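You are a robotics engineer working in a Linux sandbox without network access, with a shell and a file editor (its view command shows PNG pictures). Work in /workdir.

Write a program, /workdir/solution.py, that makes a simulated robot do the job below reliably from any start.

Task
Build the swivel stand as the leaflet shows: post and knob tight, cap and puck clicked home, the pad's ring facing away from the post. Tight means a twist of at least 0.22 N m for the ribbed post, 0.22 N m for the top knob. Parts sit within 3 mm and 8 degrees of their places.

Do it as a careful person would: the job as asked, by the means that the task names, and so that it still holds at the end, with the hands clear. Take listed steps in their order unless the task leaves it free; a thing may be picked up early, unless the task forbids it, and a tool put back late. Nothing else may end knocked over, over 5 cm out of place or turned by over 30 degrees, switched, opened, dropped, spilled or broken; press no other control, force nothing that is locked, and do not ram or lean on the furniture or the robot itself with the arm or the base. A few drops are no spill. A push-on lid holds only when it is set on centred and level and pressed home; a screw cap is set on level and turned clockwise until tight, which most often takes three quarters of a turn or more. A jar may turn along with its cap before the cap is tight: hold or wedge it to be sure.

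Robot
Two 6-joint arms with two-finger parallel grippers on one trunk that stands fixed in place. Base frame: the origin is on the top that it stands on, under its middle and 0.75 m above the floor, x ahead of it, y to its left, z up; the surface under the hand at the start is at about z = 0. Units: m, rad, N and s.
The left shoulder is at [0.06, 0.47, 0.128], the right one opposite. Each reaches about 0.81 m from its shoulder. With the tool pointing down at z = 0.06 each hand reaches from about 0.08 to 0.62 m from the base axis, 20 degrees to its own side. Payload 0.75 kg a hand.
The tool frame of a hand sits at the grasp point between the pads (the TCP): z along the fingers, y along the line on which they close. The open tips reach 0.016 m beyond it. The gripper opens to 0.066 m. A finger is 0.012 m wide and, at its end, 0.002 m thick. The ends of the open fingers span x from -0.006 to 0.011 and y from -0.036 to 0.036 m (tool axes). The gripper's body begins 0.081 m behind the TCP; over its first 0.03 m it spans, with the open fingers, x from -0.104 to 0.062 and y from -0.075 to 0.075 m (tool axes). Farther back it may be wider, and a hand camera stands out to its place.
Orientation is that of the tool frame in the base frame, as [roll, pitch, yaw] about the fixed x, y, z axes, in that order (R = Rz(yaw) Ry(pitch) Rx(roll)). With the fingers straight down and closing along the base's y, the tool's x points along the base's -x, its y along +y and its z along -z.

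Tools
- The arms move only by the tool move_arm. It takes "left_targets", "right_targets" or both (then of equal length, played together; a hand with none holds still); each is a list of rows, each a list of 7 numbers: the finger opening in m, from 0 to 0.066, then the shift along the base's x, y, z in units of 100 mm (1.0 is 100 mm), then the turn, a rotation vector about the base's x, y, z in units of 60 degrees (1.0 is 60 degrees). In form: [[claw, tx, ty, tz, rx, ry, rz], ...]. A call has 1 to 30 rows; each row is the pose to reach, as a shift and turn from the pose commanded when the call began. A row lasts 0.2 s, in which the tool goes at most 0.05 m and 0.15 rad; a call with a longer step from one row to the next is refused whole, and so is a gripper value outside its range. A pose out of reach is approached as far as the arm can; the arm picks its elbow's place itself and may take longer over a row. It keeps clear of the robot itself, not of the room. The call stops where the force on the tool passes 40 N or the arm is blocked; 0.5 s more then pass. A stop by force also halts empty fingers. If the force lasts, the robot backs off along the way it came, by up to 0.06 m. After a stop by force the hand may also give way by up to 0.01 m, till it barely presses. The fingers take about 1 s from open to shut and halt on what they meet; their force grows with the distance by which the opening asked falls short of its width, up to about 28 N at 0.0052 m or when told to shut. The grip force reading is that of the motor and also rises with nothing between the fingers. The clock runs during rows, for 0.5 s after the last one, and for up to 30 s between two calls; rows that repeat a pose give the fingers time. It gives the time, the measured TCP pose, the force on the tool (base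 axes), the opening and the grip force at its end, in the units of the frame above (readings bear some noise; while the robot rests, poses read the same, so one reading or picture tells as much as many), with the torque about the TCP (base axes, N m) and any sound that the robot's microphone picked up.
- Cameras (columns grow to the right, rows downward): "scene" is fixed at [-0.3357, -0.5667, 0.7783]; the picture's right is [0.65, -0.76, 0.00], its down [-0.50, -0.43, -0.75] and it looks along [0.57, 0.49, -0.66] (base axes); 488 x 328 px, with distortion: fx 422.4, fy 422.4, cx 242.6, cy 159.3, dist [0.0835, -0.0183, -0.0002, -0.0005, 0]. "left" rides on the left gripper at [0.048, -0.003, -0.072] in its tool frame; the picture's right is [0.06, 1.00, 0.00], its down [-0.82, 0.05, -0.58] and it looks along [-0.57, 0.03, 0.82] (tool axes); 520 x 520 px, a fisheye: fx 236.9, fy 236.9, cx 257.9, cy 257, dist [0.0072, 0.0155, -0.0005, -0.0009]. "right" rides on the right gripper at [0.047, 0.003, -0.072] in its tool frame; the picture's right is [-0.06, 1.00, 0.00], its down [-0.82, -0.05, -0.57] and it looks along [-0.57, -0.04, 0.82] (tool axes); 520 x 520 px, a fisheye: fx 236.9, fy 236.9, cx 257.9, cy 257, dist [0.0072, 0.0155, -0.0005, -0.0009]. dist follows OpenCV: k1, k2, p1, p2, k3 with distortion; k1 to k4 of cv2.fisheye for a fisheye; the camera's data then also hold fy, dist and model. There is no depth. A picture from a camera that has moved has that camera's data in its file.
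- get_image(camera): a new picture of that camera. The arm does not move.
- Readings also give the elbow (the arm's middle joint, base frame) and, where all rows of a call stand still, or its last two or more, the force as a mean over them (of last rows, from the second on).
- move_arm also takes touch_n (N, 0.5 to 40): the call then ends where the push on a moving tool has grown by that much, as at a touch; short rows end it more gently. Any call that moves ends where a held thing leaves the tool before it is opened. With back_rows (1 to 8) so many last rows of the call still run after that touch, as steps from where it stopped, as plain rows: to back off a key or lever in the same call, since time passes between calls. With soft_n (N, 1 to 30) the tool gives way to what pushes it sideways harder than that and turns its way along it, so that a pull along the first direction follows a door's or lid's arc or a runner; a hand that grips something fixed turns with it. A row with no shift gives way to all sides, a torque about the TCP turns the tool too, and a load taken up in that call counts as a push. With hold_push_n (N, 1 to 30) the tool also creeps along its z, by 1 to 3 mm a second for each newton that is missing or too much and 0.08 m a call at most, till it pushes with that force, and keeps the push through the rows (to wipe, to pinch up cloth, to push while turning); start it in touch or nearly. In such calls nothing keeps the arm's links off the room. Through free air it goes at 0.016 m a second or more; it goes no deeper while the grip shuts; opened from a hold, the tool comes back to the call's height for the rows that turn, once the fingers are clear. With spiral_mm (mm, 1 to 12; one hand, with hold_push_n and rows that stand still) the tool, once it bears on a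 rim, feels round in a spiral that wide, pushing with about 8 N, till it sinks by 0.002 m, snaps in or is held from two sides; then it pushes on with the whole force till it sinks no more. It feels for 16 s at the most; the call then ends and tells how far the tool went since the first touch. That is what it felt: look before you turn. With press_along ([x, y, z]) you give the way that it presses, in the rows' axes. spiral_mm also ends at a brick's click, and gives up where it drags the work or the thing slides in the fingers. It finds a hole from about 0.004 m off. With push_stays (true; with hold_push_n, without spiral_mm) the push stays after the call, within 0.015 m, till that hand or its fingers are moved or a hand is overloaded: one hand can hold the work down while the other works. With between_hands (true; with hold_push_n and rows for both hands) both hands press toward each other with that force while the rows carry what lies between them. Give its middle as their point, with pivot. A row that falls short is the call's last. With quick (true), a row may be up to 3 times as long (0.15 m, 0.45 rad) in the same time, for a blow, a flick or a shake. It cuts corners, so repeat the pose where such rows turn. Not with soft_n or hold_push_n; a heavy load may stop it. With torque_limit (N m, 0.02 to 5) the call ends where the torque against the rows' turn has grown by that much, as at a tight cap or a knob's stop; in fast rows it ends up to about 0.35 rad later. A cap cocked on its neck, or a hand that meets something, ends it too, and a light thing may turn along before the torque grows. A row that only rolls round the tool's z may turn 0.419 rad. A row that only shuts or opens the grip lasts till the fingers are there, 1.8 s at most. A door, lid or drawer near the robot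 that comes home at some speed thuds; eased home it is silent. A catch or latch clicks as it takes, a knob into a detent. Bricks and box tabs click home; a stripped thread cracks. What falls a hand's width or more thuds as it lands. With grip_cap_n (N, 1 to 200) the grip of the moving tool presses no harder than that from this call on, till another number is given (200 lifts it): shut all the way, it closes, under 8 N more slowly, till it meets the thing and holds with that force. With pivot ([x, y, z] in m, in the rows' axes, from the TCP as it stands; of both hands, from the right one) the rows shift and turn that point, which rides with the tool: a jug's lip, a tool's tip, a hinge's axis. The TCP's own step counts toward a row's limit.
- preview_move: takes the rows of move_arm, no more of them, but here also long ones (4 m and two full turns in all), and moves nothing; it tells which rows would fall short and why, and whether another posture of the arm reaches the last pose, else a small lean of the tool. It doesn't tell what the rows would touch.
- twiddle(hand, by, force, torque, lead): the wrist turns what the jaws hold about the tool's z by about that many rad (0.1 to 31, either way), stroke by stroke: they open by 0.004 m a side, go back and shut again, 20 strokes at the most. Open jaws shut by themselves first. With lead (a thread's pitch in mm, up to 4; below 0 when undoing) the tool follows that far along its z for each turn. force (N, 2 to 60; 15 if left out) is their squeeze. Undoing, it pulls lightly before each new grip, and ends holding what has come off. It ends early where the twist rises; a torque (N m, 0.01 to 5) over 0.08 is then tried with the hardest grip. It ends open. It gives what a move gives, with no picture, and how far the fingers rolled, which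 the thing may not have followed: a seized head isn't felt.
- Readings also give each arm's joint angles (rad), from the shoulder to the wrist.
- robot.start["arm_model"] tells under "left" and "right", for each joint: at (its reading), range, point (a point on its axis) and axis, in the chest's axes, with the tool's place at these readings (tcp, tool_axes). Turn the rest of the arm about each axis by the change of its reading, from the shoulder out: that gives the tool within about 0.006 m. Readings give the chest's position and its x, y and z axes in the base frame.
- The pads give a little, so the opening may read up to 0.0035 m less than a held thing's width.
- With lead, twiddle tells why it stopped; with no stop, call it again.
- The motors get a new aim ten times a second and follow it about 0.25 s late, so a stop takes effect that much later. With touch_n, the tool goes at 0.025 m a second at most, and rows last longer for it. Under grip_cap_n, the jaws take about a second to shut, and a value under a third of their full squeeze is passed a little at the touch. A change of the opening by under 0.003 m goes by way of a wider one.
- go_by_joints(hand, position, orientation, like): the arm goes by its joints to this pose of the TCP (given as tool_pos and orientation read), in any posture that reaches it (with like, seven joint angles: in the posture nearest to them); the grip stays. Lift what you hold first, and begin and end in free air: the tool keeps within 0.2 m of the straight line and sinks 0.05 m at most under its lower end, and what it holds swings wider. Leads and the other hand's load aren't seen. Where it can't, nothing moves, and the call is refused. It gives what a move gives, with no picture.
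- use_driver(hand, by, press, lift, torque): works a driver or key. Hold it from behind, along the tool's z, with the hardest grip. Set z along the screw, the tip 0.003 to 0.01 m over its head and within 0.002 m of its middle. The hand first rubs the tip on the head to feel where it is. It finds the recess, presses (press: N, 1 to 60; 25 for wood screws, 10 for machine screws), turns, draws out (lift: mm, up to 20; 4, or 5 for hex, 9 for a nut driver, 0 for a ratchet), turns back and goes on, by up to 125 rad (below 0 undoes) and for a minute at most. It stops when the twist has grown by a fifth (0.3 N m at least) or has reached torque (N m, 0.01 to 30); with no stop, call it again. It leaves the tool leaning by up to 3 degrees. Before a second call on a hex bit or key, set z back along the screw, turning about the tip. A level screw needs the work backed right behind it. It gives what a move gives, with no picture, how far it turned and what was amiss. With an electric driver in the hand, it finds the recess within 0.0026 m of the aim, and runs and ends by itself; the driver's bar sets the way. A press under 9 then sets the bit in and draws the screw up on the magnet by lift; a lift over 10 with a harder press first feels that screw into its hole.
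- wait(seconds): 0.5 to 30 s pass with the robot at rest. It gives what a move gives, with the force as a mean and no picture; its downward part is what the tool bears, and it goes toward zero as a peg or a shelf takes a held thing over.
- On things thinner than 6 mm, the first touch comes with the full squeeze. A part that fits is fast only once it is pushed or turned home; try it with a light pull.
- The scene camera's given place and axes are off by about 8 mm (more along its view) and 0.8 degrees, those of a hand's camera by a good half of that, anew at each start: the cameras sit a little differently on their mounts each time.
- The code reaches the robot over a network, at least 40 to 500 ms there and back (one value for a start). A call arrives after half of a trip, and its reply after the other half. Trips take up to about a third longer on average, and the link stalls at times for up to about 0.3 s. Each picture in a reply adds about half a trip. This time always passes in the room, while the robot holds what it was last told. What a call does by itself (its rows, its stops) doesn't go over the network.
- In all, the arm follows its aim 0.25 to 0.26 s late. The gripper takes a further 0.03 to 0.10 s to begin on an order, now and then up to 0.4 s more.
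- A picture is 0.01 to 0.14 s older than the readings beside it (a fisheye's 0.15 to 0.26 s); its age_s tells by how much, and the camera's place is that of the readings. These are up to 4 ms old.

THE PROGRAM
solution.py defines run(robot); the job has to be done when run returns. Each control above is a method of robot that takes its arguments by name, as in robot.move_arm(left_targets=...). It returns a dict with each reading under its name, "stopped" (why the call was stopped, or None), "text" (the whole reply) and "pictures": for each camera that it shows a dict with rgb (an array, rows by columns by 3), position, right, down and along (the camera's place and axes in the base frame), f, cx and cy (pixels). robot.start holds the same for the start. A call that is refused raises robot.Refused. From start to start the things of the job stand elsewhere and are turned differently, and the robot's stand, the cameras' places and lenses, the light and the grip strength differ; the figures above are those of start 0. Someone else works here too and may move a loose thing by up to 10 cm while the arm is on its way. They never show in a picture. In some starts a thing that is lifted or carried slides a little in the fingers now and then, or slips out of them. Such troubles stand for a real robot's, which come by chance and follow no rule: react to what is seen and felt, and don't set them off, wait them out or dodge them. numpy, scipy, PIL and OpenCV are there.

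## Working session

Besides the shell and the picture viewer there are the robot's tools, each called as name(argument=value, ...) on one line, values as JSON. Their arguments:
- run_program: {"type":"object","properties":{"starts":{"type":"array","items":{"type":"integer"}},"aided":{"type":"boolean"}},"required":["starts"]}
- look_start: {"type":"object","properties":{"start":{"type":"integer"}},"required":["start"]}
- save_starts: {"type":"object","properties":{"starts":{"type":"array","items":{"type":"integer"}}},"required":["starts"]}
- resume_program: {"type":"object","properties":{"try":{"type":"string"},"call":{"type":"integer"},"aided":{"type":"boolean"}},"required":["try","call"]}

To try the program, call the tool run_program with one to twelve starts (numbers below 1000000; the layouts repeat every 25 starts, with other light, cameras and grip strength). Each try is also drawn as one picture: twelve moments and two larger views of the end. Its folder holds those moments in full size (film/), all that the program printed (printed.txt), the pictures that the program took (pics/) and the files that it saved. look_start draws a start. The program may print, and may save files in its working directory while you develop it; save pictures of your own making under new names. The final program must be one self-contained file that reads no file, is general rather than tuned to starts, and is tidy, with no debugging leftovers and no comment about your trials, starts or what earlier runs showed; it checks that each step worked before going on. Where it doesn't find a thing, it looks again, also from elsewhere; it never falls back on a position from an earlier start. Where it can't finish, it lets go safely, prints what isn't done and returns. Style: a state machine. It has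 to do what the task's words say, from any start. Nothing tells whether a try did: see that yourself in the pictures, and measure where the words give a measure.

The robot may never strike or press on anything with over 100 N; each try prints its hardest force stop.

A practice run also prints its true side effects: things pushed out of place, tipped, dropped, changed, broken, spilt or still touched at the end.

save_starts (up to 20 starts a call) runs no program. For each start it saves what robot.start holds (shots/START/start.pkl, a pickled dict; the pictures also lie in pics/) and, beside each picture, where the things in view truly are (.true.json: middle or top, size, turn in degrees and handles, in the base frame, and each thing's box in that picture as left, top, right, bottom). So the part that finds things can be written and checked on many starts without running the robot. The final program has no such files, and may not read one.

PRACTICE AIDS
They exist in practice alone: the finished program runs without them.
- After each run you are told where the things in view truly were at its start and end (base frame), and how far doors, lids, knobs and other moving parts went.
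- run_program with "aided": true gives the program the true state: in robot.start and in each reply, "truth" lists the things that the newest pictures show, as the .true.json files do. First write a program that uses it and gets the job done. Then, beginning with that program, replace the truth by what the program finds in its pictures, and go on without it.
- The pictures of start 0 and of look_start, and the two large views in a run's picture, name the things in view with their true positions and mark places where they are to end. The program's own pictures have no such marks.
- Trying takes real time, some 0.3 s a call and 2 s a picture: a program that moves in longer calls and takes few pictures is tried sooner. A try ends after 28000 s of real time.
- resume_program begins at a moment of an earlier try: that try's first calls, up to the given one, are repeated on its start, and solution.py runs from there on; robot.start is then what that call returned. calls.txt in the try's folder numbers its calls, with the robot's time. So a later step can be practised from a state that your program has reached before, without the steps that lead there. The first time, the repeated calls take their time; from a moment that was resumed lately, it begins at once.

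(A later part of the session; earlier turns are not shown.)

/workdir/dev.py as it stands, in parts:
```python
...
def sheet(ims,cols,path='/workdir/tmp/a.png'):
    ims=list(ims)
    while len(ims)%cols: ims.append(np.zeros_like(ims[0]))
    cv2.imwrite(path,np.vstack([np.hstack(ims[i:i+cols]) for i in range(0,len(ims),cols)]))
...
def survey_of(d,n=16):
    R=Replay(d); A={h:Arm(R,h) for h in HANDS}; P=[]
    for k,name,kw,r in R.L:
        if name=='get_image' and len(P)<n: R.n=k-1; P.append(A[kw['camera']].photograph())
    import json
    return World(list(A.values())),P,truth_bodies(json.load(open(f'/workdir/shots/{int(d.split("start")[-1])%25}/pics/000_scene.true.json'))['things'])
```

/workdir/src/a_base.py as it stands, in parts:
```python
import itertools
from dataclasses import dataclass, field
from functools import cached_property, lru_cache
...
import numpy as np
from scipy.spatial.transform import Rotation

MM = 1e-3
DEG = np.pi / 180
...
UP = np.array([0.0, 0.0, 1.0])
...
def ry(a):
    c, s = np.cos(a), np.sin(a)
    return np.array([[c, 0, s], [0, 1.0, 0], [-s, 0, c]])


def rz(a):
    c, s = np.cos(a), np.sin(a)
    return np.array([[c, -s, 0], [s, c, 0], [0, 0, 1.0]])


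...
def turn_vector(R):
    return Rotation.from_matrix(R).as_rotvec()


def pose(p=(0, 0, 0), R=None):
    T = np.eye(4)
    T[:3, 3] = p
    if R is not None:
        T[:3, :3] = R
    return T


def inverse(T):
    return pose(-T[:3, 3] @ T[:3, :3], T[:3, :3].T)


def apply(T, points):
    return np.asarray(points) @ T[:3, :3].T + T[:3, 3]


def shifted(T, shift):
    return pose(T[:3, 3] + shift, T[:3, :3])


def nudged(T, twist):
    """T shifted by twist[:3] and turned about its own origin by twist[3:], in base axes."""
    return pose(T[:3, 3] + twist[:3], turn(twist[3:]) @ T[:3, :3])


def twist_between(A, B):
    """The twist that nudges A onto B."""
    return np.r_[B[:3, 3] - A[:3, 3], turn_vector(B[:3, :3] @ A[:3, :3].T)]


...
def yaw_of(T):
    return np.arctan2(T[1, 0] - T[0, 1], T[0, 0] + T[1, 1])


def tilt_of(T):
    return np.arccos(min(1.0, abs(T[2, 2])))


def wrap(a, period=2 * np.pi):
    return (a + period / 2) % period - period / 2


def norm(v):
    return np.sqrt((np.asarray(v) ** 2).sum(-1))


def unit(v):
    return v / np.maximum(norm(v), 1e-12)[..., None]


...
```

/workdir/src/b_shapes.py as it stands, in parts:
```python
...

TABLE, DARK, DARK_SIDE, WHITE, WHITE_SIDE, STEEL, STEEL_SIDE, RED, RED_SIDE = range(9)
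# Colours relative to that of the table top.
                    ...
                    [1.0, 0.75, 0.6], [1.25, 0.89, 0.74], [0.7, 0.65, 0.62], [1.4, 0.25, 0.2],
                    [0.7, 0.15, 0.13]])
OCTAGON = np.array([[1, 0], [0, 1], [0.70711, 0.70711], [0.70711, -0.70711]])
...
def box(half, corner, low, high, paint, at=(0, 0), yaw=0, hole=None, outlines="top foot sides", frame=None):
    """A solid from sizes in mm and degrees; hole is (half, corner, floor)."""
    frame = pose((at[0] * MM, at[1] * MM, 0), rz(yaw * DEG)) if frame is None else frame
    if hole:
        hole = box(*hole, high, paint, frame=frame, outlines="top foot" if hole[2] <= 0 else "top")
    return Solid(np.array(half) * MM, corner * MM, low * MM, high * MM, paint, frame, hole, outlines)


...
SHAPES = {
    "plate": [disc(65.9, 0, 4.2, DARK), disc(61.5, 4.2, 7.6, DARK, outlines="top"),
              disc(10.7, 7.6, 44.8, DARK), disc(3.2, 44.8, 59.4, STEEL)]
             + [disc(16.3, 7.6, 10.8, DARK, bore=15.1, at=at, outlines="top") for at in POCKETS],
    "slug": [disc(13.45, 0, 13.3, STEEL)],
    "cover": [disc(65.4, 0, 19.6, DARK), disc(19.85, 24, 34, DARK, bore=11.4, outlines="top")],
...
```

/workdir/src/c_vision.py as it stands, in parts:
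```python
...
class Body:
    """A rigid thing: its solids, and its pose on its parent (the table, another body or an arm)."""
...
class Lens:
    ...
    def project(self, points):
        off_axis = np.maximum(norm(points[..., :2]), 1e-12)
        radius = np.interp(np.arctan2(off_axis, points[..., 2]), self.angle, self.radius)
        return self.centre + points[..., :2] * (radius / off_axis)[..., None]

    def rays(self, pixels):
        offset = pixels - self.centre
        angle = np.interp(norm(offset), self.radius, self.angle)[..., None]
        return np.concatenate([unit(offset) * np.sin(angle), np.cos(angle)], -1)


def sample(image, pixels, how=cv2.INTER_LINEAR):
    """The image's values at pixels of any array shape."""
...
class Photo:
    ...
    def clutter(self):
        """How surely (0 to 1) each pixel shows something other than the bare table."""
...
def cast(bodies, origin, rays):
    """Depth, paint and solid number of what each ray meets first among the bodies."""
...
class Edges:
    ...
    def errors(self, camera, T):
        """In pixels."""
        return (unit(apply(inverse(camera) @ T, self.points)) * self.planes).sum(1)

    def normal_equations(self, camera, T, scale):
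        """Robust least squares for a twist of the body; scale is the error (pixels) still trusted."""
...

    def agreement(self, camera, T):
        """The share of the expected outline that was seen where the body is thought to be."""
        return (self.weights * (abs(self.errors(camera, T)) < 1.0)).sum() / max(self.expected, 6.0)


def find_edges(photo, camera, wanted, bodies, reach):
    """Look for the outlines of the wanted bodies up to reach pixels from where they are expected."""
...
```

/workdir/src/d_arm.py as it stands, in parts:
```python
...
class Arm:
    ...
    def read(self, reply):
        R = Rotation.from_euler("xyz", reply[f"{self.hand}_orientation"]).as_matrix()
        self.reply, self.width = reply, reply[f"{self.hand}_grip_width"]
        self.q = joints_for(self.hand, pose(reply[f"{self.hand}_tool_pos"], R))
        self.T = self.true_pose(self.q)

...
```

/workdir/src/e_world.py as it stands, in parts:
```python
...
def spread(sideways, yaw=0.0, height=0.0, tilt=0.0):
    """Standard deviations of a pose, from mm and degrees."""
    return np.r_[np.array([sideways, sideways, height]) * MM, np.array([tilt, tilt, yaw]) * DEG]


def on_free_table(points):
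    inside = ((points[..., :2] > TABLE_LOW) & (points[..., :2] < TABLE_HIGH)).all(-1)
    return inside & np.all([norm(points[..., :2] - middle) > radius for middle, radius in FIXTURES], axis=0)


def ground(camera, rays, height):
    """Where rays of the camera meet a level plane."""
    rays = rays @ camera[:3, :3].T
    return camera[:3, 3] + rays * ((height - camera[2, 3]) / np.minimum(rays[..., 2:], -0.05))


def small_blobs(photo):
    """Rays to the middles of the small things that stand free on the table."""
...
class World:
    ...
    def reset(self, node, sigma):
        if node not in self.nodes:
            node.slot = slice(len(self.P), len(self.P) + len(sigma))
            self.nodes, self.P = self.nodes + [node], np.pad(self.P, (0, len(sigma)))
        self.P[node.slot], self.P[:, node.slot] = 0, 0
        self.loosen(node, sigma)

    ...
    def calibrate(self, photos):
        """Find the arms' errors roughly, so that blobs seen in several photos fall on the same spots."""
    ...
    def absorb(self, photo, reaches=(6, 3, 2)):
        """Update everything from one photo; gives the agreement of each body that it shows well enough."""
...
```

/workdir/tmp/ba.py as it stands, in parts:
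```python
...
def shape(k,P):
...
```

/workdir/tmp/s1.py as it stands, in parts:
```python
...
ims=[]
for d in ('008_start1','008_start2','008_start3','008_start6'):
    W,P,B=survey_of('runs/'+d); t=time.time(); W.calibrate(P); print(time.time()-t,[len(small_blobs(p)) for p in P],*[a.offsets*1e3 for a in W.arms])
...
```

View /workdir/tmp/a.png

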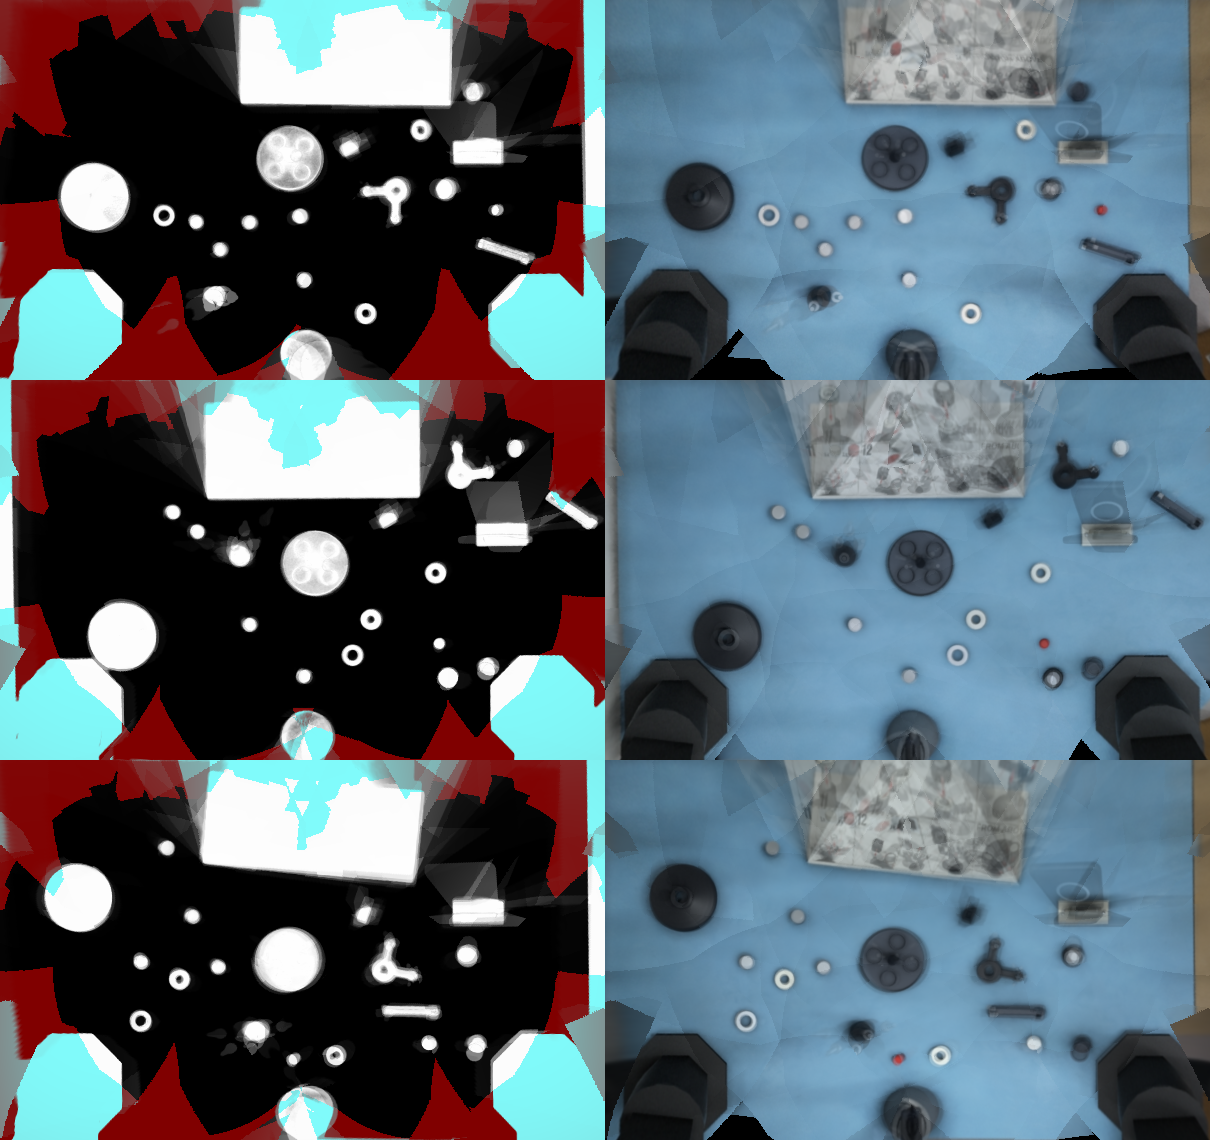

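```bash
cd /workdir && export OPENBLAS_NUM_THREADS=1 && cat > tmp/s2.py <<'E'
import sys; sys.path.insert(0,'/workdir')
from dev import *
ims=[]
for l in pickle.load(open('runs/007_start8/log.pkl','rb')):
    if l['tag']=='ring marked pad': ims.append(l['pic']['rgb'][::-1,::-1,::-1])
W,P,B=survey_of('runs/008_start1'); W.calibrate(P)
ims=ims[-3:]+[P[i].rgb[::-1,::-1,::-1] for i in(3,11,12)]
sheet(ims,3)
E
python tmp/s2.py
```

```text
(no output)
```

View /workdir/tmp/a.png

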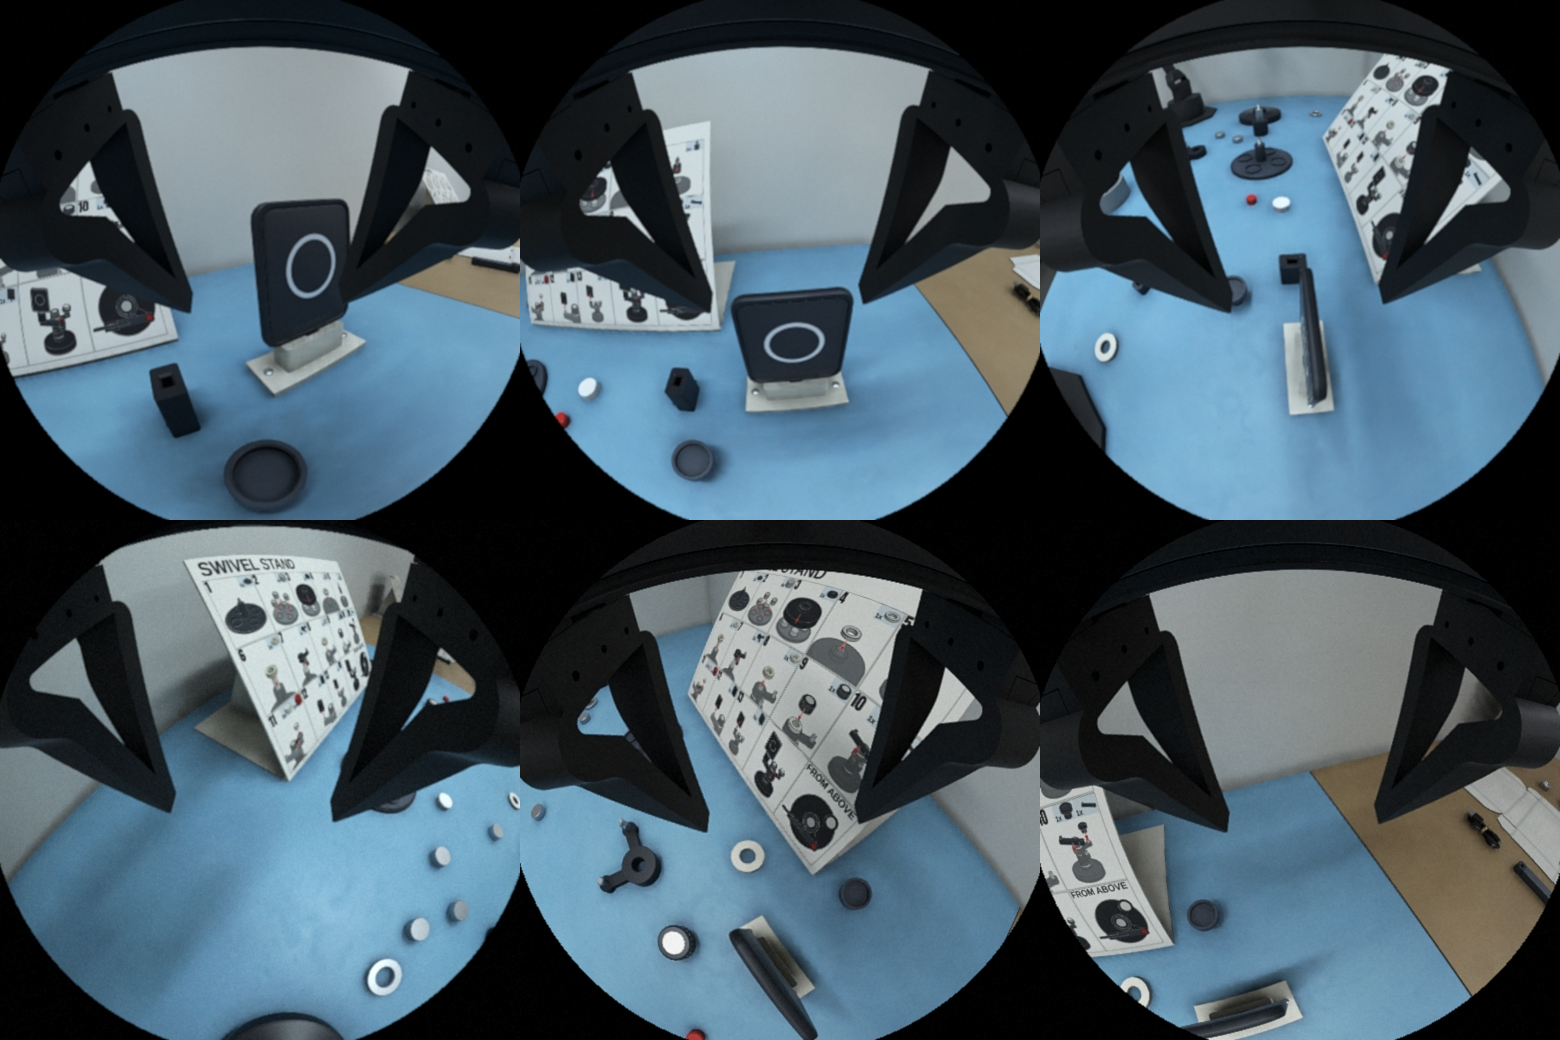

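```bash
cd /workdir && export OPENBLAS_NUM_THREADS=1 && cat > tmp/s3.py <<'E'
import sys; sys.path.insert(0,'/workdir')
from dev import *
S={}
for d in ('008_start1','008_start2','008_start3','008_start6','009_start7'):
    W,P,B=survey_of('runs/'+d); W.calibrate(P); T0=[b.T for b in B]
    # crude shift of the truth onto the blobs
    X=np.vstack([ground(p.camera,small_blobs(p),.007) for p in P])[:,:2]; D=(X[:,None]-np.array([T[:2,3] for T in T0])).reshape(-1,2); sh=np.median(D[norm(D)<.02],0)
    for b in B: W.put(b,None,shifted(b.T,np.r_[sh,0]),spread(3,3))
    t=time.time()
    for k in range(2): AG=[W.absorb(p,(4,2) if k==0 else (2,)) for p in P]
    E=np.array([b.T[:2,3]-T[:2,3] for b,T in zip(B,T0)])*1e3
    print(d,round(time.time()-t,1),sh*1e3,E.mean(0),E.std(0),' '.join(f'{b.kind}:{np.median([a[b] for a in AG if b in a]):.2f}' for b in B))
    if d=='008_start1':
        p=P[3]; c=p.camera; r=p.lens.rays(np.array([[231.,259],[519-196,519-207],[334,479]])); g=ground(c,r,.003); v=c[:3,:3]@r[2]; print(g[:2]*1e3,(c[:3,3]+v*(g[0,1]-c[1,3])/v[1])*1e3)
    for p in P:
        c=p.camera; u=np.argwhere(p.free>0)[:,::-1]; r=p.lens.rays(u*1.)@c[:3,:3].T
        for b in B:
            if norm(b.T[:3,3]-c[:3,3])>1.5*c[2,3]: continue
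            _,pt,_=cast([b],c[:3,3],r)
            for k in set(pt)-{0}:
                if (pt==k).sum()>25: col=np.median(p.colour[u[pt==k,1],u[pt==k,0]],0); S.setdefault((k,b.kind),[]).append([col[0],(col[0]/col[2]-1)/(p.grey_ratio-1),p.clutter[u[pt==k,1],u[pt==k,0]].mean()])
for k in sorted(S): print(*k,len(S[k]),*np.percentile(S[k],[3,25,50,75,97],axis=0).T)
E
python tmp/s3.py
```

```text
008_start1 0.9 [ 3.84 -3.66] [ 4.   -3.57] [0.59 0.55] plate:0.84 slug:0.96 slug:0.98 slug:0.97 slug:0.99 cover:0.92 trim:0.94 glide:0.99 glide:0.96 collar:0.85 link:0.85 socket:0.91 pad:0.82 cradle:0.88 post:0.74 knob:0.89
[[507.87 129.05   3.  ]
 [695.44 125.82   3.  ]] [653.34 129.05 265.66]
008_start2 0.9 [-5.52 -0.53] [-5.61 -0.48] [0.75 0.56] plate:0.89 slug:0.99 slug:0.98 slug:0.99 slug:0.98 cover:0.90 trim:0.98 glide:0.96 glide:0.97 collar:0.86 link:0.92 socket:0.89 pad:0.77 cradle:0.91 post:0.78 knob:0.91
008_start3 0.9 [0.8  0.34] [0.83 0.35] [0.67 0.48] plate:0.85 slug:0.96 slug:0.95 slug:0.95 slug:0.99 cover:0.94 trim:0.97 glide:0.98 glide:0.94 collar:0.85 link:0.77 socket:0.93 pad:0.82 cradle:0.60 post:0.72 knob:0.90
008_start6 1.0 [ 6.16 -5.55] [ 5.69 -5.31] [2.08 0.91] plate:0.84 slug:0.99 slug:0.96 slug:0.97 slug:0.97 cover:0.96 trim:0.96 glide:0.96 glide:0.97 collar:0.86 link:0.59 socket:0.95 pad:0.74 cradle:0.91 post:0.76 knob:0.89
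009_start7 0.8 [ 5.75 -0.49] [ 5.72 -0.62] [0.42 0.64] plate:0.87 slug:0.98 slug:0.96 slug:0.99 slug:0.99 cover:0.87 trim:0.98 glide:0.97 glide:0.94 collar:0.84 link:0.88 socket:0.93 pad:0.82 cradle:0.83 post:0.77 knob:0.97
1 collar 25 [0.26 0.31 0.37 0.51 0.73] [0.24 0.49 0.56 0.65 0.8 ] [0.9  0.94 0.95 0.97 0.99]
1 cover 25 [0.25 0.27 0.3  0.37 0.63] [0.42 0.5  0.55 0.64 0.79] [0.97 0.98 0.99 0.99 1.  ]
1 cradle 22 [0.38 0.44 0.48 0.57 0.72] [0.27 0.32 0.35 0.47 0.68] [0.63 0.78 0.82 0.85 0.93]
1 knob 24 [0.32 0.37 0.43 0.52 0.74] [0.35 0.42 0.48 0.56 0.81] [0.82 0.87 0.9  0.96 0.98]
1 link 23 [0.53 0.58 0.66 0.73 0.83] [0.28 0.38 0.42 0.49 0.65] [0.56 0.69 0.73 0.85 0.9 ]
1 pad 30 [0.26 0.3  0.33 0.43 0.69] [0.22 0.24 0.29 0.31 0.41] [0.56 0.87 0.93 0.98 1.  ]
1 plate 43 [0.41 0.48 0.51 0.6  0.82] [0.3  0.36 0.44 0.51 0.66] [0.72 0.84 0.91 0.97 0.99]
1 post 30 [0.22 0.27 0.29 0.45 0.84] [0.31 0.42 0.5  0.6  0.77] [0.86 0.92 0.94 0.96 0.99]
1 socket 31 [0.29 0.3  0.35 0.38 0.66] [0.36 0.41 0.52 0.57 0.67] [0.8  0.89 0.92 0.94 0.98]
2 collar 25 [0.14 0.17 0.2  0.28 0.45] [-0.41 -0.18 -0.1   0.02  0.13] [0.59 0.88 0.92 0.95 0.99]
2 cover 25 [0.14 0.16 0.2  0.23 0.38] [-0.26 -0.14 -0.04  0.04  0.47] [0.78 0.92 0.96 1.   1.  ]
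2 cradle 21 [0.26 0.28 0.31 0.36 0.46] [-0.15  0.    0.01  0.11  0.27] [0.58 0.79 0.87 0.94 0.96]
2 knob 24 [0.14 0.18 0.2  0.27 0.45] [-0.41 -0.21 -0.13 -0.11  0.15] [0.5  0.91 0.96 0.99 1.  ]
2 link 23 [0.21 0.26 0.33 0.4  0.56] [-0.21 -0.1  -0.03  0.04  0.27] [0.33 0.7  0.83 0.93 0.97]
2 pad 28 [0.21 0.37 0.45 0.51 1.28] [-0.    0.24  0.47  0.61  1.23] [0.8  0.92 0.96 0.98 1.  ]
2 plate 43 [0.25 0.28 0.32 0.35 0.44] [0.09 0.2  0.32 0.41 0.47] [0.76 0.89 0.94 0.96 0.99]
2 post 29 [0.15 0.18 0.21 0.24 0.29] [-0.32 -0.22 -0.15 -0.11 -0.07] [0.83 0.92 0.95 0.97 0.99]
2 socket 33 [0.15 0.17 0.19 0.23 0.38] [-0.33 -0.24 -0.17 -0.13  0.11] [0.63 0.87 0.93 0.95 0.99]
3 glide 52 [1.63 1.78 1.91 2.03 2.19] [0.94 0.99 1.03 1.14 1.28] [0.96 1.   1.   1.   1.  ]
3 pad 15 [0.71 0.83 0.92 1.19 1.25] [0.26 0.39 0.61 0.63 0.75] [0.31 0.69 1.   1.   1.  ]
4 glide 52 [0.56 0.71 0.84 0.93 1.14] [0.26 0.4  0.58 0.73 0.98] [0.41 0.74 0.85 0.92 1.  ]
5 collar 21 [0.82 0.98 1.09 1.3  1.56] [0.36 0.56 0.65 0.74 0.88] [0.71 0.85 0.93 0.98 1.  ]
5 knob 24 [1.03 1.48 1.71 1.97 2.27] [0.82 0.85 0.91 1.   1.04] [1. 1. 1. 1. 1.]
5 link 18 [0.45 1.05 1.33 1.66 1.99] [0.29 0.54 0.77 0.88 0.98] [0.53 0.89 0.99 1.   1.  ]
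5 plate 11 [1.04 1.23 1.51 1.76 1.94] [0.72 0.77 0.84 0.93 1.07] [1. 1. 1. 1. 1.]
5 post 25 [0.82 0.87 0.96 1.29 1.88] [0.42 0.61 0.67 0.74 0.93] [0.78 0.91 0.94 0.98 1.  ]
5 slug 109 [0.9  1.13 1.35 1.82 2.34] [0.69 0.77 0.81 0.92 1.07] [0.92 0.98 0.99 1.   1.  ]
5 trim 26 [1.11 1.28 1.56 1.82 2.32] [0.64 0.79 0.89 0.99 1.06] [0.95 0.98 0.99 1.   1.  ]
6 collar 24 [0.27 0.35 0.39 0.42 0.63] [-0.1   0.07  0.21  0.35  0.69] [0.75 0.86 0.95 0.99 1.  ]
6 link 16 [0.4  0.49 0.52 0.64 1.6 ] [0.09 0.2  0.37 0.52 0.84] [0.62 0.8  0.91 0.97 1.  ]
6 plate 30 [0.7  0.87 0.93 1.01 1.18] [0.58 0.72 0.75 0.87 0.97] [0.98 1.   1.   1.   1.  ]
6 post 26 [0.3  0.42 0.47 0.51 0.59] [-0.1  -0.04  0.01  0.06  0.19] [0.44 0.52 0.61 0.82 0.99]
6 slug 108 [0.45 0.52 0.55 0.61 1.  ] [-0.19 -0.08 -0.02  0.06  0.53] [0.06 0.19 0.31 0.49 0.75]
6 trim 26 [0.56 0.62 0.68 0.89 1.21] [-0.05  0.03  0.24  0.38  0.72] [0.12 0.29 0.53 0.57 0.91]
```

```bash
cd /workdir && export OPENBLAS_NUM_THREADS=1 && cat >> src/b_shapes.py <<'E'
SHAPES["holder"] = [box((49.5, 21.5), 0, 0, 3, CREAM), box((32, 8.5), 0, 3, 27, CREAM, outlines="")]
SHAPES["pad in holder"] = SHAPES["holder"] + [replace(s, frame=shifted(s.frame, 7 * MM * UP), hole=s.hole and replace(
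    s.hole, frame=shifted(s.frame, 7 * MM * UP))) for s in SHAPES["pad"]]
SHAPES["leaflet"] = [box((94, 210), 0, 0, 3, CREAM),
                     box((2, 210), 0, 0, 303, CREAM, frame=pose((-0.09, 0, 0), ry(28.5 * DEG)), outlines="")]
E
python - <<'E'
s=open('/workdir/src/b_shapes.py').read()
s=s.replace("RED, RED_SIDE = range(9)","RED, RED_SIDE, CREAM, CREAM_SIDE = range(11)").replace("[0.7, 0.15, 0.13]])","[0.7, 0.15, 0.13], [1.6, 1.1, 0.85], [1.2, 0.85, 0.7]])")
open('/workdir/src/b_shapes.py','w').write(s)
s=open('/workdir/src/a_base.py').read()
s=s.replace("import dataclass, field","import dataclass, field, replace").replace("from scipy.spatial","from scipy.optimize import linear_sum_assignment\nfrom scipy.spatial")
open('/workdir/src/a_base.py','w').write(s)
E
cat > src/f_find.py <<'E'


# ---------------------------------------------------------------- finding parts on the table

CELL = 2 * MM
# The turns (degrees) at which a kind's footprint is sought, and further ones that give the same footprint.
FOOTPRINT_TURNS = {"collar": range(0, 360, 10), "link": range(0, 180, 6), "socket": range(0, 180, 30),
                   "pad in holder": range(0, 180, 6), "leaflet": range(-20, 21, 2)}
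ALIASES = {"plate": range(0, 90, 15), "link": (0, 180), "pad in holder": (0, 180), "socket": (0, 45, 90, 135)}
TALL = ("cradle", "socket", "post")


def hidden_by(bodies, photo):
    """Which pixels of the photo the bodies cover."""
    camera, size = photo.camera, photo.free.shape[0]
    pixels = np.indices((size // 2, size // 2))[::-1].reshape(2, -1).T * 2 + 0.5
    depth = cast(bodies, camera[:3, 3], photo.lens.rays(pixels) @ camera[:3, :3].T)[0]
    covered = np.isfinite(depth).astype(np.uint8).reshape(size // 2, -1)
    return cv2.dilate(cv2.resize(covered, (size, size), interpolation=cv2.INTER_NEAREST), np.ones((5, 5), np.uint8))


def footprint(solids, T):
    """A template that rewards clutter under the thing and bare table round it."""
    half = int(max(norm(s.half) + norm(s.frame[:2, 3]) + (s.high if tilt_of(T) > 0.5 else 0) for s in solids) / CELL) + 6
    grid = (np.indices((2 * half + 1,) * 2).reshape(2, -1).T - half) * CELL
    depth = cast([Body("", solids, T)], 20 * UP, unit(np.c_[grid, np.full(len(grid), -20.0)]))[0]
    inside = np.isfinite(depth).reshape(2 * half + 1, -1).astype(np.float32)
    near, far = (cv2.dilate(inside, cv2.getStructuringElement(cv2.MORPH_ELLIPSE, (n, n))) for n in (3, 11))
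    return (inside / inside.sum() - (far - near) / (far - near).sum()) / 2


class Search:
    """Looks for parts in what some photos show besides the bodies already known."""

    def __init__(self, known, photos):
        self.known, self.photos = known, photos
        self.cameras = {photo: photo.camera for photo in photos}
        self.open = {photo: photo.free & ~hidden_by(known, photo) for photo in photos}
        self.low, self.high = self.occupancy(5 * MM), self.occupancy(18 * MM)

    def occupancy(self, height):
        """A plan of the table at that height: 1 for clutter, -1 for none and 0 where no photo tells."""
        grid = np.stack(np.meshgrid(*map(np.arange, TABLE_LOW, TABLE_HIGH, (CELL, CELL)), [height], indexing="ij"), -1)[:, :, 0]
        total = weights = 0
        for photo, camera in self.cameras.items():
            points = apply(inverse(camera), grid)
            pixels = photo.lens.project(points)
            weight = sample(self.open[photo], pixels, cv2.INTER_NEAREST) * np.minimum(camera[2, 3] / norm(points), 0.85) ** 4
            total, weights = total + weight * sample(photo.clutter, pixels), weights + weight
        sure = np.clip((total / (weights + 1e-9) - 0.55) / 0.25, -1, 1)
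        return (sure * np.minimum(1, weights / 0.08) * on_free_table(grid)).astype(np.float32)

    def guesses(self, kind, count):
        plan = self.high if kind in TALL else self.low
        poses = [pose(R=rz(yaw * DEG)) for yaw in FOOTPRINT_TURNS.get(kind, (0,))]
        matches = np.array([cv2.filter2D(plan, -1, footprint(SHAPES[kind], T), borderType=cv2.BORDER_CONSTANT)
                            for T in poses])
        best = matches.max(0)
        for _ in range(count):
            row, column = np.unravel_index(best.argmax(), best.shape)
            if best[row, column] < 0.35:
                return
            yield shifted(poses[matches[:, row, column].argmax()], np.r_[TABLE_LOW + CELL * np.array([row, column]), 0])
            cv2.circle(best, (int(column), int(row)), 10, 0, -1)

    def best_photos(self, body, count=4):
        def merit(photo):
            sight = apply(inverse(self.cameras[photo]), body.T[:3, 3] + [[0, 0, 0.01], [0.012, 0, 0], [-0.006, 0.01, 0], [-0.006, -0.01, 0]])
            return sample(self.open[photo], photo.lens.project(sight), cv2.INTER_NEAREST).mean() ** 2 / norm(sight[0])
        return [photo for photo in sorted(self.photos, key=merit, reverse=True)[:count] if merit(photo) > 0]

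    def fit(self, body):
        """Slide and turn the body onto the edges near it; gives how well it then explains the photos."""
        photos, edges = self.best_photos(body), {}
        bodies = [body] + [other for other in self.known if norm(other.T[:2, 3] - body.T[:2, 3]) < 0.25]
        prior = np.diag(spread(6, 15) ** 2)
        for reach in (6, 3, 2):
            edges = {self.cameras[p].tobytes(): (self.cameras[p], find_edges(p, self.cameras[p], [body], bodies, reach)[body]) for p in photos}
            for _ in range(3):
                terms = [e.normal_equations(camera, body.T, reach / 2) for camera, e in edges.values()]
                H, g = sum((t[0] for t in terms), np.zeros((6, 6))), sum((t[1] for t in terms), np.zeros(6))
                body.local = nudged(body.local, -np.linalg.solve(np.eye(6) + prior @ H, prior @ g))
        outline = np.mean([e.agreement(camera, body.T, 1.5) for camera, e in edges.values()] or 0)
        paint = np.mean([self.likeness(body, photo) for photo in photos] or 0)
        body.detail = outline, paint  # DEV
        return (outline + paint) / 2

    def likeness(self, body, photo):
        """How well (0 to 1) the colours on and round the body suit its paints."""
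        camera = self.cameras[photo]
        corners = np.vstack([apply(body.T @ s.frame, list(itertools.product(*np.c_[-s.half, s.half], (s.low, s.high))))
                             for s in body.solids])
        outline = photo.lens.project(apply(inverse(camera), corners))
        low, high = (np.clip(a, 0, len(photo.free) - 1).astype(int) for a in (outline.min(0) - 7, outline.max(0) + 7))
        window = np.s_[low[1]:high[1] + 1, low[0]:high[0] + 1]
        pixels = np.mgrid[window][::-1].transpose(1, 2, 0)
        paint = cast([body], camera[:3, 3], photo.lens.rays(pixels.reshape(-1, 2)) @ camera[:3, :3].T)[1].reshape(pixels.shape[:2])
        red, green, blue = cv2.split(photo.colour[window])
        clutter, usable = photo.clutter[window], self.open[photo][window] > 0
        near, far = (cv2.dilate((paint > 0).astype(np.uint8), np.ones((n, n), np.uint8)) > 0 for n in (3, 11))
        dark, reddish = np.clip((0.95 - red) / 0.2, 0, 1), np.clip(red / (green + 0.01) - 1.8, 0, 1)
        bright = np.clip((red - 0.6) / 0.3, 0, 1) * clutter * (1 - reddish)
        white = np.exp(-0.5 * ((blue - 1.13) / 0.14) ** 2)
        suits = np.select([(paint == DARK) | (paint == DARK_SIDE), paint == WHITE, paint == STEEL, paint == RED, paint >= CREAM],
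                          [dark, bright * (0.4 + 0.6 * white), bright * (1 - 0.3 * white), reddish, bright], -1)
        on, beside = usable & (suits >= 0), usable & far & ~near
        return suits[on].sum() / (on.sum() + 1) * (1 - clutter[beside].sum() / (beside.sum() + 1))

    def find(self, kinds):
        """One body for as many of the kinds as can be made out."""
        spots, fits = [], {}
        for kind in dict.fromkeys(kinds):
            for T in self.guesses(kind, len(kinds) + 3):
                trials = [Body(kind, SHAPES[kind], T @ pose(R=rz(yaw * DEG))) for yaw in ALIASES.get(kind, (0,))]
                score, body = max(((self.fit(body), body) for body in trials), key=lambda fit: fit[0])
                spot = next((k for k, p in enumerate(spots) if norm(p - body.T[:2, 3]) < 0.02), len(spots))
                spots[spot:spot + 1] = spots[spot:spot + 1] or [body.T[:2, 3]]
                if score > fits.get((kind, spot), (0.45,))[0]:
                    fits[kind, spot] = score, body
        scores = np.array([[fits.get((kind, k), (0,))[0] for k in range(len(spots))] for kind in kinds])
        self.fits = fits  # DEV
        return [fits[kinds[i], k][1] for i, k in zip(*linear_sum_assignment(-scores)) if scores[i, k] > 0]
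E
python - <<'E'
s=open('/workdir/src/c_vision.py').read()
s=s.replace("def agreement(self, camera, T):","def agreement(self, camera, T, within=1.0):").replace("(abs(self.errors(camera, T)) < 1.0)","(abs(self.errors(camera, T)) < within)")
open('/workdir/src/c_vision.py','w').write(s)
E
cat > tmp/s4.py <<'E'
import sys; sys.path.insert(0,'/workdir')
from dev import *
for d in sys.argv[1:]:
    W,P,B=survey_of(d); W.calibrate(P); t=time.time(); out=[]
    for kinds in (['leaflet'],['pad in holder','plate','cover','collar','link'],['slug']*4+['trim','glide','glide','post','knob','cradle','puck','cap','socket']):
        S=Search(list(W.bodies),P); F=S.find(kinds)
        if len(F)<len(kinds): print('MISSING',kinds,[b.kind for b in F])
        for b in F:
            W.put(b,None,b.T,spread(3,3)); k=[k for k,v in S.fits.items() if v[1] is b][0]
            rival=max([(v[0]) for kk,v in S.fits.items() if kk[0]==k[0] and v[1] not in F],default=0)
            e=min([(norm(x.T[:2,3]-b.T[:2,3])*1e3,wrap(yaw_of(x.T)-yaw_of(b.T),{'plate':np.pi/2,'socket':np.pi}.get(b.kind,2*np.pi))/DEG) for x in B if x.kind==b.kind.split()[0]],default=(0,0))
            out.append(f"{b.kind[:6]}:{b.detail[0]:.2f},{b.detail[1]:.2f}/{rival:.2f}"+(f" ERR{e}" if e[0]>14 or (b.kind in ALIASES or b.kind=='collar') and abs(e[1])>5 else ''))
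        for p in P: W.absorb(p,(4,2))
    print(d,round(time.time()-t,1),*out)
E
python tmp/s4.py runs/008* runs/009_start7
```

```text
runs/008_start1 14.1 leafle:0.82,0.72/0.66 pad in:0.81,0.73/0.00 plate:0.87,0.92/0.63 cover:0.85,0.98/0.70 collar:0.88,0.90/0.46 link:0.66,0.87/0.49 ERR(np.float64(88.0204403713402), np.float64(-179.24807579076526)) slug:0.98,0.94/0.85 slug:0.98,0.86/0.85 slug:0.94,0.83/0.85 slug:0.98,0.73/0.85 trim:0.94,0.84/0.69 glide:0.93,0.88/0.00 glide:0.98,0.79/0.00 post:0.74,0.88/0.55 knob:0.91,0.86/0.69 cradle:0.80,0.95/0.65 puck:0.95,0.87/0.81 cap:0.98,0.79/0.00 socket:0.86,0.97/0.71
runs/008_start2 14.6 leafle:0.87,0.58/0.57 pad in:0.84,0.81/0.51 plate:0.86,0.92/0.57 cover:0.58,0.85/0.69 collar:0.90,0.97/0.47 link:0.72,0.77/0.51 ERR(np.float64(90.80535400321457), np.float64(-178.95734303884166)) slug:0.99,0.92/0.78 slug:0.99,0.84/0.78 slug:0.99,0.75/0.78 slug:0.97,0.83/0.78 trim:0.96,0.79/0.71 glide:0.96,0.84/0.00 glide:0.85,0.89/0.00 post:0.80,0.84/0.60 knob:0.82,0.87/0.63 cradle:0.79,0.77/0.68 puck:0.94,0.88/0.91 cap:0.88,0.77/0.00 socket:0.82,0.99/0.64
runs/008_start3 14.6 leafle:0.59,0.55/0.48 pad in:0.58,0.74/0.00 plate:0.80,0.84/0.59 cover:0.80,0.97/0.65 collar:0.66,0.84/0.00 link:0.60,0.82/0.45 ERR(np.float64(90.65337165893663), np.float64(179.12037983296793)) slug:0.98,0.95/0.79 slug:0.82,0.88/0.79 slug:0.83,0.87/0.79 slug:0.86,0.90/0.79 trim:0.98,0.88/0.61 glide:0.83,0.76/0.00 glide:0.84,0.73/0.00 post:0.87,0.90/0.55 knob:0.78,0.86/0.62 cradle:0.85,0.79/0.65 puck:0.94,0.77/0.67 cap:0.86,0.75/0.00 socket:0.97,0.99/0.62
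MISSING ['slug', 'slug', 'slug', 'slug', 'trim', 'glide', 'glide', 'post', 'knob', 'cradle', 'puck', 'cap', 'socket'] ['slug', 'slug', 'slug', 'trim', 'glide', 'glide', 'post', 'knob', 'cradle', 'puck', 'cap', 'socket']
runs/008_start6 15.2 leafle:0.59,0.62/0.53 pad in:0.71,0.79/0.00 plate:0.60,0.79/0.48 cover:0.36,0.80/0.60 collar:0.71,0.86/0.48 link:0.91,0.91/0.76 slug:0.94,0.83/0.52 slug:0.64,0.72/0.52 slug:0.58,0.69/0.52 trim:0.38,0.59/0.61 glide:0.98,0.85/0.00 glide:0.80,0.74/0.00 post:0.41,0.75/0.56 knob:0.62,0.63/0.65 cradle:0.83,0.93/0.67 puck:0.57,0.66/0.75 cap:0.97,0.91/0.00 socket:0.90,0.94/0.74
runs/009_start7 14.8 leafle:0.77,0.58/0.60 pad in:0.72,0.82/0.50 plate:0.72,0.96/0.56 cover:0.64,0.97/0.70 collar:0.74,0.87/0.48 link:0.63,0.79/0.48 ERR(np.float64(87.83291161250169), np.float64(-178.8741813201707)) slug:0.98,0.84/0.80 slug:0.83,0.81/0.80 slug:0.86,0.90/0.80 slug:0.98,0.84/0.80 trim:0.98,0.90/0.65 glide:0.95,0.84/0.00 glide:0.96,0.82/0.00 post:0.70,0.90/0.61 knob:0.94,0.88/0.71 cradle:0.92,0.92/0.75 puck:0.93,0.77/0.80 cap:0.88,0.78/0.00 socket:0.90,0.99/0.69
```

```bash
cd /workdir && export OPENBLAS_NUM_THREADS=1 && cat > tmp/s5.py <<'E'
import sys; sys.path.insert(0,'/workdir')
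from dev import *
for d in ('008_start6','008_start3'):
    W,P,B=survey_of('runs/'+d); W.calibrate(P); T0=[b.T for b in B]; C0=[p.camera for p in P]
    print(*[np.r_[a.offsets,apply(a.base,SHOULDER[a.hand])-SHOULDER[a.hand]]*1e3 for a in W.arms]); print(np.sqrt(np.diag(W.P))[:18]*1e3)
    X=np.vstack([ground(p.camera,small_blobs(p),.007) for p in P])[:,:2]; D=(X[:,None]-np.array([T[:2,3] for T in T0])).reshape(-1,2); sh=np.median(D[norm(D)<.02],0)
    for b in B: W.put(b,None,shifted(b.T,np.r_[sh,0]),spread(.5,1))
    for k in range(4):
        for a in W.arms: W.reset(a,ARM_PRIOR)
        for p,c in zip(P,C0):
            ag=W.absorb(p,(8,4,2))
            if k==3: print(p.arm.hand[0],twist_between(c,p.camera)*1e3,p.arm.drift*1e3,len(ag),np.mean(list(ag.values())).round(2))
    print(*[np.r_[a.offsets,apply(a.base,SHOULDER[a.hand])-SHOULDER[a.hand],turn_vector(a.base[:3,:3])]*1e3 for a in W.arms])
E
python tmp/s5.py
```

```text
[  0.29   5.2    5.94 -20.31  21.29 -16.34  -0.19   1.36  -1.23] [ -0.76   5.39  -0.06 -46.45  -8.07 -65.44   0.19  -1.36  -0.97]
[10.89 10.68 10.6  20.01 20.31 23.35  1.    1.2   1.2   2.5   2.5   2.5   4.84  4.83  4.63  3.96  3.99  0.  ]
l [ 17.11  -5.12   5.73  21.29  23.17 -45.45] [-0.03  0.04  0.03 -0.1  -0.07 -0.  ] 12 0.87
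l [ 15.99  -3.55   6.14  14.69  23.15 -49.13] [-0.04 -0.01  0.03  0.1  -0.07  0.34] 11 0.87
l [ 12.88  -3.5    5.92  16.5   25.86 -44.95] [ 0.12  0.01 -0.02  0.21 -0.69 -0.54] 6 0.9
l [ 14.97  -6.51   6.34  -3.39  27.45 -46.45] [ 0.04 -0.03  0.02  1.06  0.88  0.87] 4 0.89
l [ 11.66  -6.69   7.03  -1.51  26.94 -42.35] [ 0.01 -0.1  -0.05 -0.1   0.17  0.01] 1 0.99
l [ 10.09  -8.26   6.16  -8.76  23.18 -46.42] [-0.12  0.03  0.2  -1.03  0.95  0.25] 1 0.87
l [ 13.15  -3.82   6.53  10.01  26.21 -45.74] [-0.17 -0.28 -0.08 -1.52 -0.08 -0.69] 5 0.88
l [ 16.26  -3.72   5.07  17.81  20.23 -46.15] [-0.28  0.26  0.28 -0.87 -0.58  0.01] 10 0.85
r [-0.57 -1.07  2.21  4.21 -1.56 16.52] [ 0.01 -0.01 -0.02  0.08 -0.02 -0.  ] 11 0.9
r [-2.31  0.83  2.16  2.64 -3.97 15.71] [ 0.06  0.11  0.03 -0.28 -0.12  0.02] 9 0.94
r [-1.24  2.58  1.61 -0.55 -7.1  15.12] [-0.11  0.32  0.09 -1.51 -0.57  0.04] 7 0.92
r [ 1.13  3.45  1.74 -0.64 -3.09 16.24] [ 0.05 -0.12  0.14  1.8   0.91 -0.06] 7 0.91
r [ 2.85  3.36  1.97 -2.51 -5.33 15.52] [-0.03 -0.25 -0.2   0.74 -0.17  0.52] 2 0.77
r [ 3.18  1.08  1.22 -4.7  -7.04 17.38] [ 0.16  0.13 -0.24 -0.49 -1.78 -0.58] 5 0.91
r [ 0.41  1.38  1.55 -0.22 -8.06 16.73] [ 0.35  0.27 -0.4  -1.51 -1.36  0.22] 9 0.92
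r [ 1.28 -1.25  1.54  3.65 -3.77 17.03] [ 0.15 -0.07 -0.19  0.62 -0.15 -0.03] 11 0.87
[ -1.1   -0.63   0.71  -6.37  55.59 -65.13  17.36  -6.63  -0.01   4.67  -2.22   0.01] [ 17.09  -0.79  -4.91 -50.83  -5.02 -64.51   4.46  -3.83  -1.44  -3.04   3.48  -0.01]
[ -2.     4.1    1.92  23.63 -17.03  31.25  -0.42   0.94  -2.36] [-4.27 -2.08  0.04 46.64  5.81 44.54  0.42 -0.94  0.46]
[11.03 10.03 10.28 11.78 13.   13.47  1.    1.2   1.2   2.5   2.49  2.49  4.84  4.77  4.    3.96  3.94  0.  ]
l [ -1.12   3.81   3.98 -15.11  -0.7    4.47] [ 0.01  0.01 -0.02 -0.01 -0.12 -0.04] 12 0.89
l [ -0.59   3.39   4.97 -14.56  -6.07   4.42] [-0.02  0.06 -0.05 -0.71 -0.49 -0.04] 9 0.91
l [ -0.46   3.87   5.23 -11.07 -11.83   1.89] [-0.17  0.2  -0.01 -1.46 -0.7  -0.08] 4 0.94
l [ -2.93   3.68   5.15 -10.92 -10.3    4.53] [ 0.28 -0.28  0.08  2.46  2.   -0.08] 8 0.93
l [ -3.11   3.63   5.05  -4.29 -15.92   2.42] [-0.    0.02 -0.02 -0.46 -0.18 -0.28] 2 0.98
l [ -3.15   2.88   3.23  -1.42 -16.11   5.13] [-0.11  0.13  0.15 -1.74 -0.07  0.04] 5 0.93
l [ -1.75   3.62   4.07 -11.13 -12.15   3.09] [ 0.09  0.11 -0.29 -1.53 -1.4  -0.5 ] 11 0.96
l [ -1.86   3.14   2.58 -15.24  -5.23   4.57] [ 0.1   0.1  -0.19 -0.15 -1.14 -0.36] 11 0.87
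r [  4.5   -3.7    0.63  18.48  37.13 -10.57] [ 0.01  0.05  0.    0.05 -0.15 -0.06] 9 0.87
r [ 6.62 -5.72  0.97 23.3  32.06 -5.99] [-0.19 -0.21 -0.22 -0.76 -0.57  0.3 ] 7 0.85
r [ 6.26 -7.38  0.67 27.04 23.76 -6.14] [-0.35 -0.17 -0.25 -1.73 -1.08  0.36] 5 0.86
r [  3.18  -6.36  -1.64  37.86  19.07 -11.03] [ 0.18 -0.05  0.02  2.08  0.98  0.92] 8 0.88
r [  2.63  -6.89  -1.26  34.92   9.62 -12.12] [-0.29  0.22  0.14 -1.22 -0.06 -0.  ] 1 0.63
r [  3.29  -4.53   0.74  31.96   6.99 -12.23] [-0.31  0.21  0.17 -3.83 -0.5   0.14] 4 0.86
r [  4.78  -5.16   0.88  28.47  24.14 -11.68] [-0.27  0.05 -0.08 -1.74 -0.71  0.03] 7 0.82
r [  2.53  -2.16   1.31  22.07  32.99 -12.84] [ 0.09  0.45  0.03  0.39 -1.3  -0.46] 9 0.92
[ -7.16  -8.7   14.18  27.09 -33.93  29.89  -2.34   2.93   1.85   3.25   0.87   0.01] [-25.15  -1.38  -5.23  77.9    8.16  34.5    0.98  -3.47  -0.58   4.69   6.6    0.01]
```

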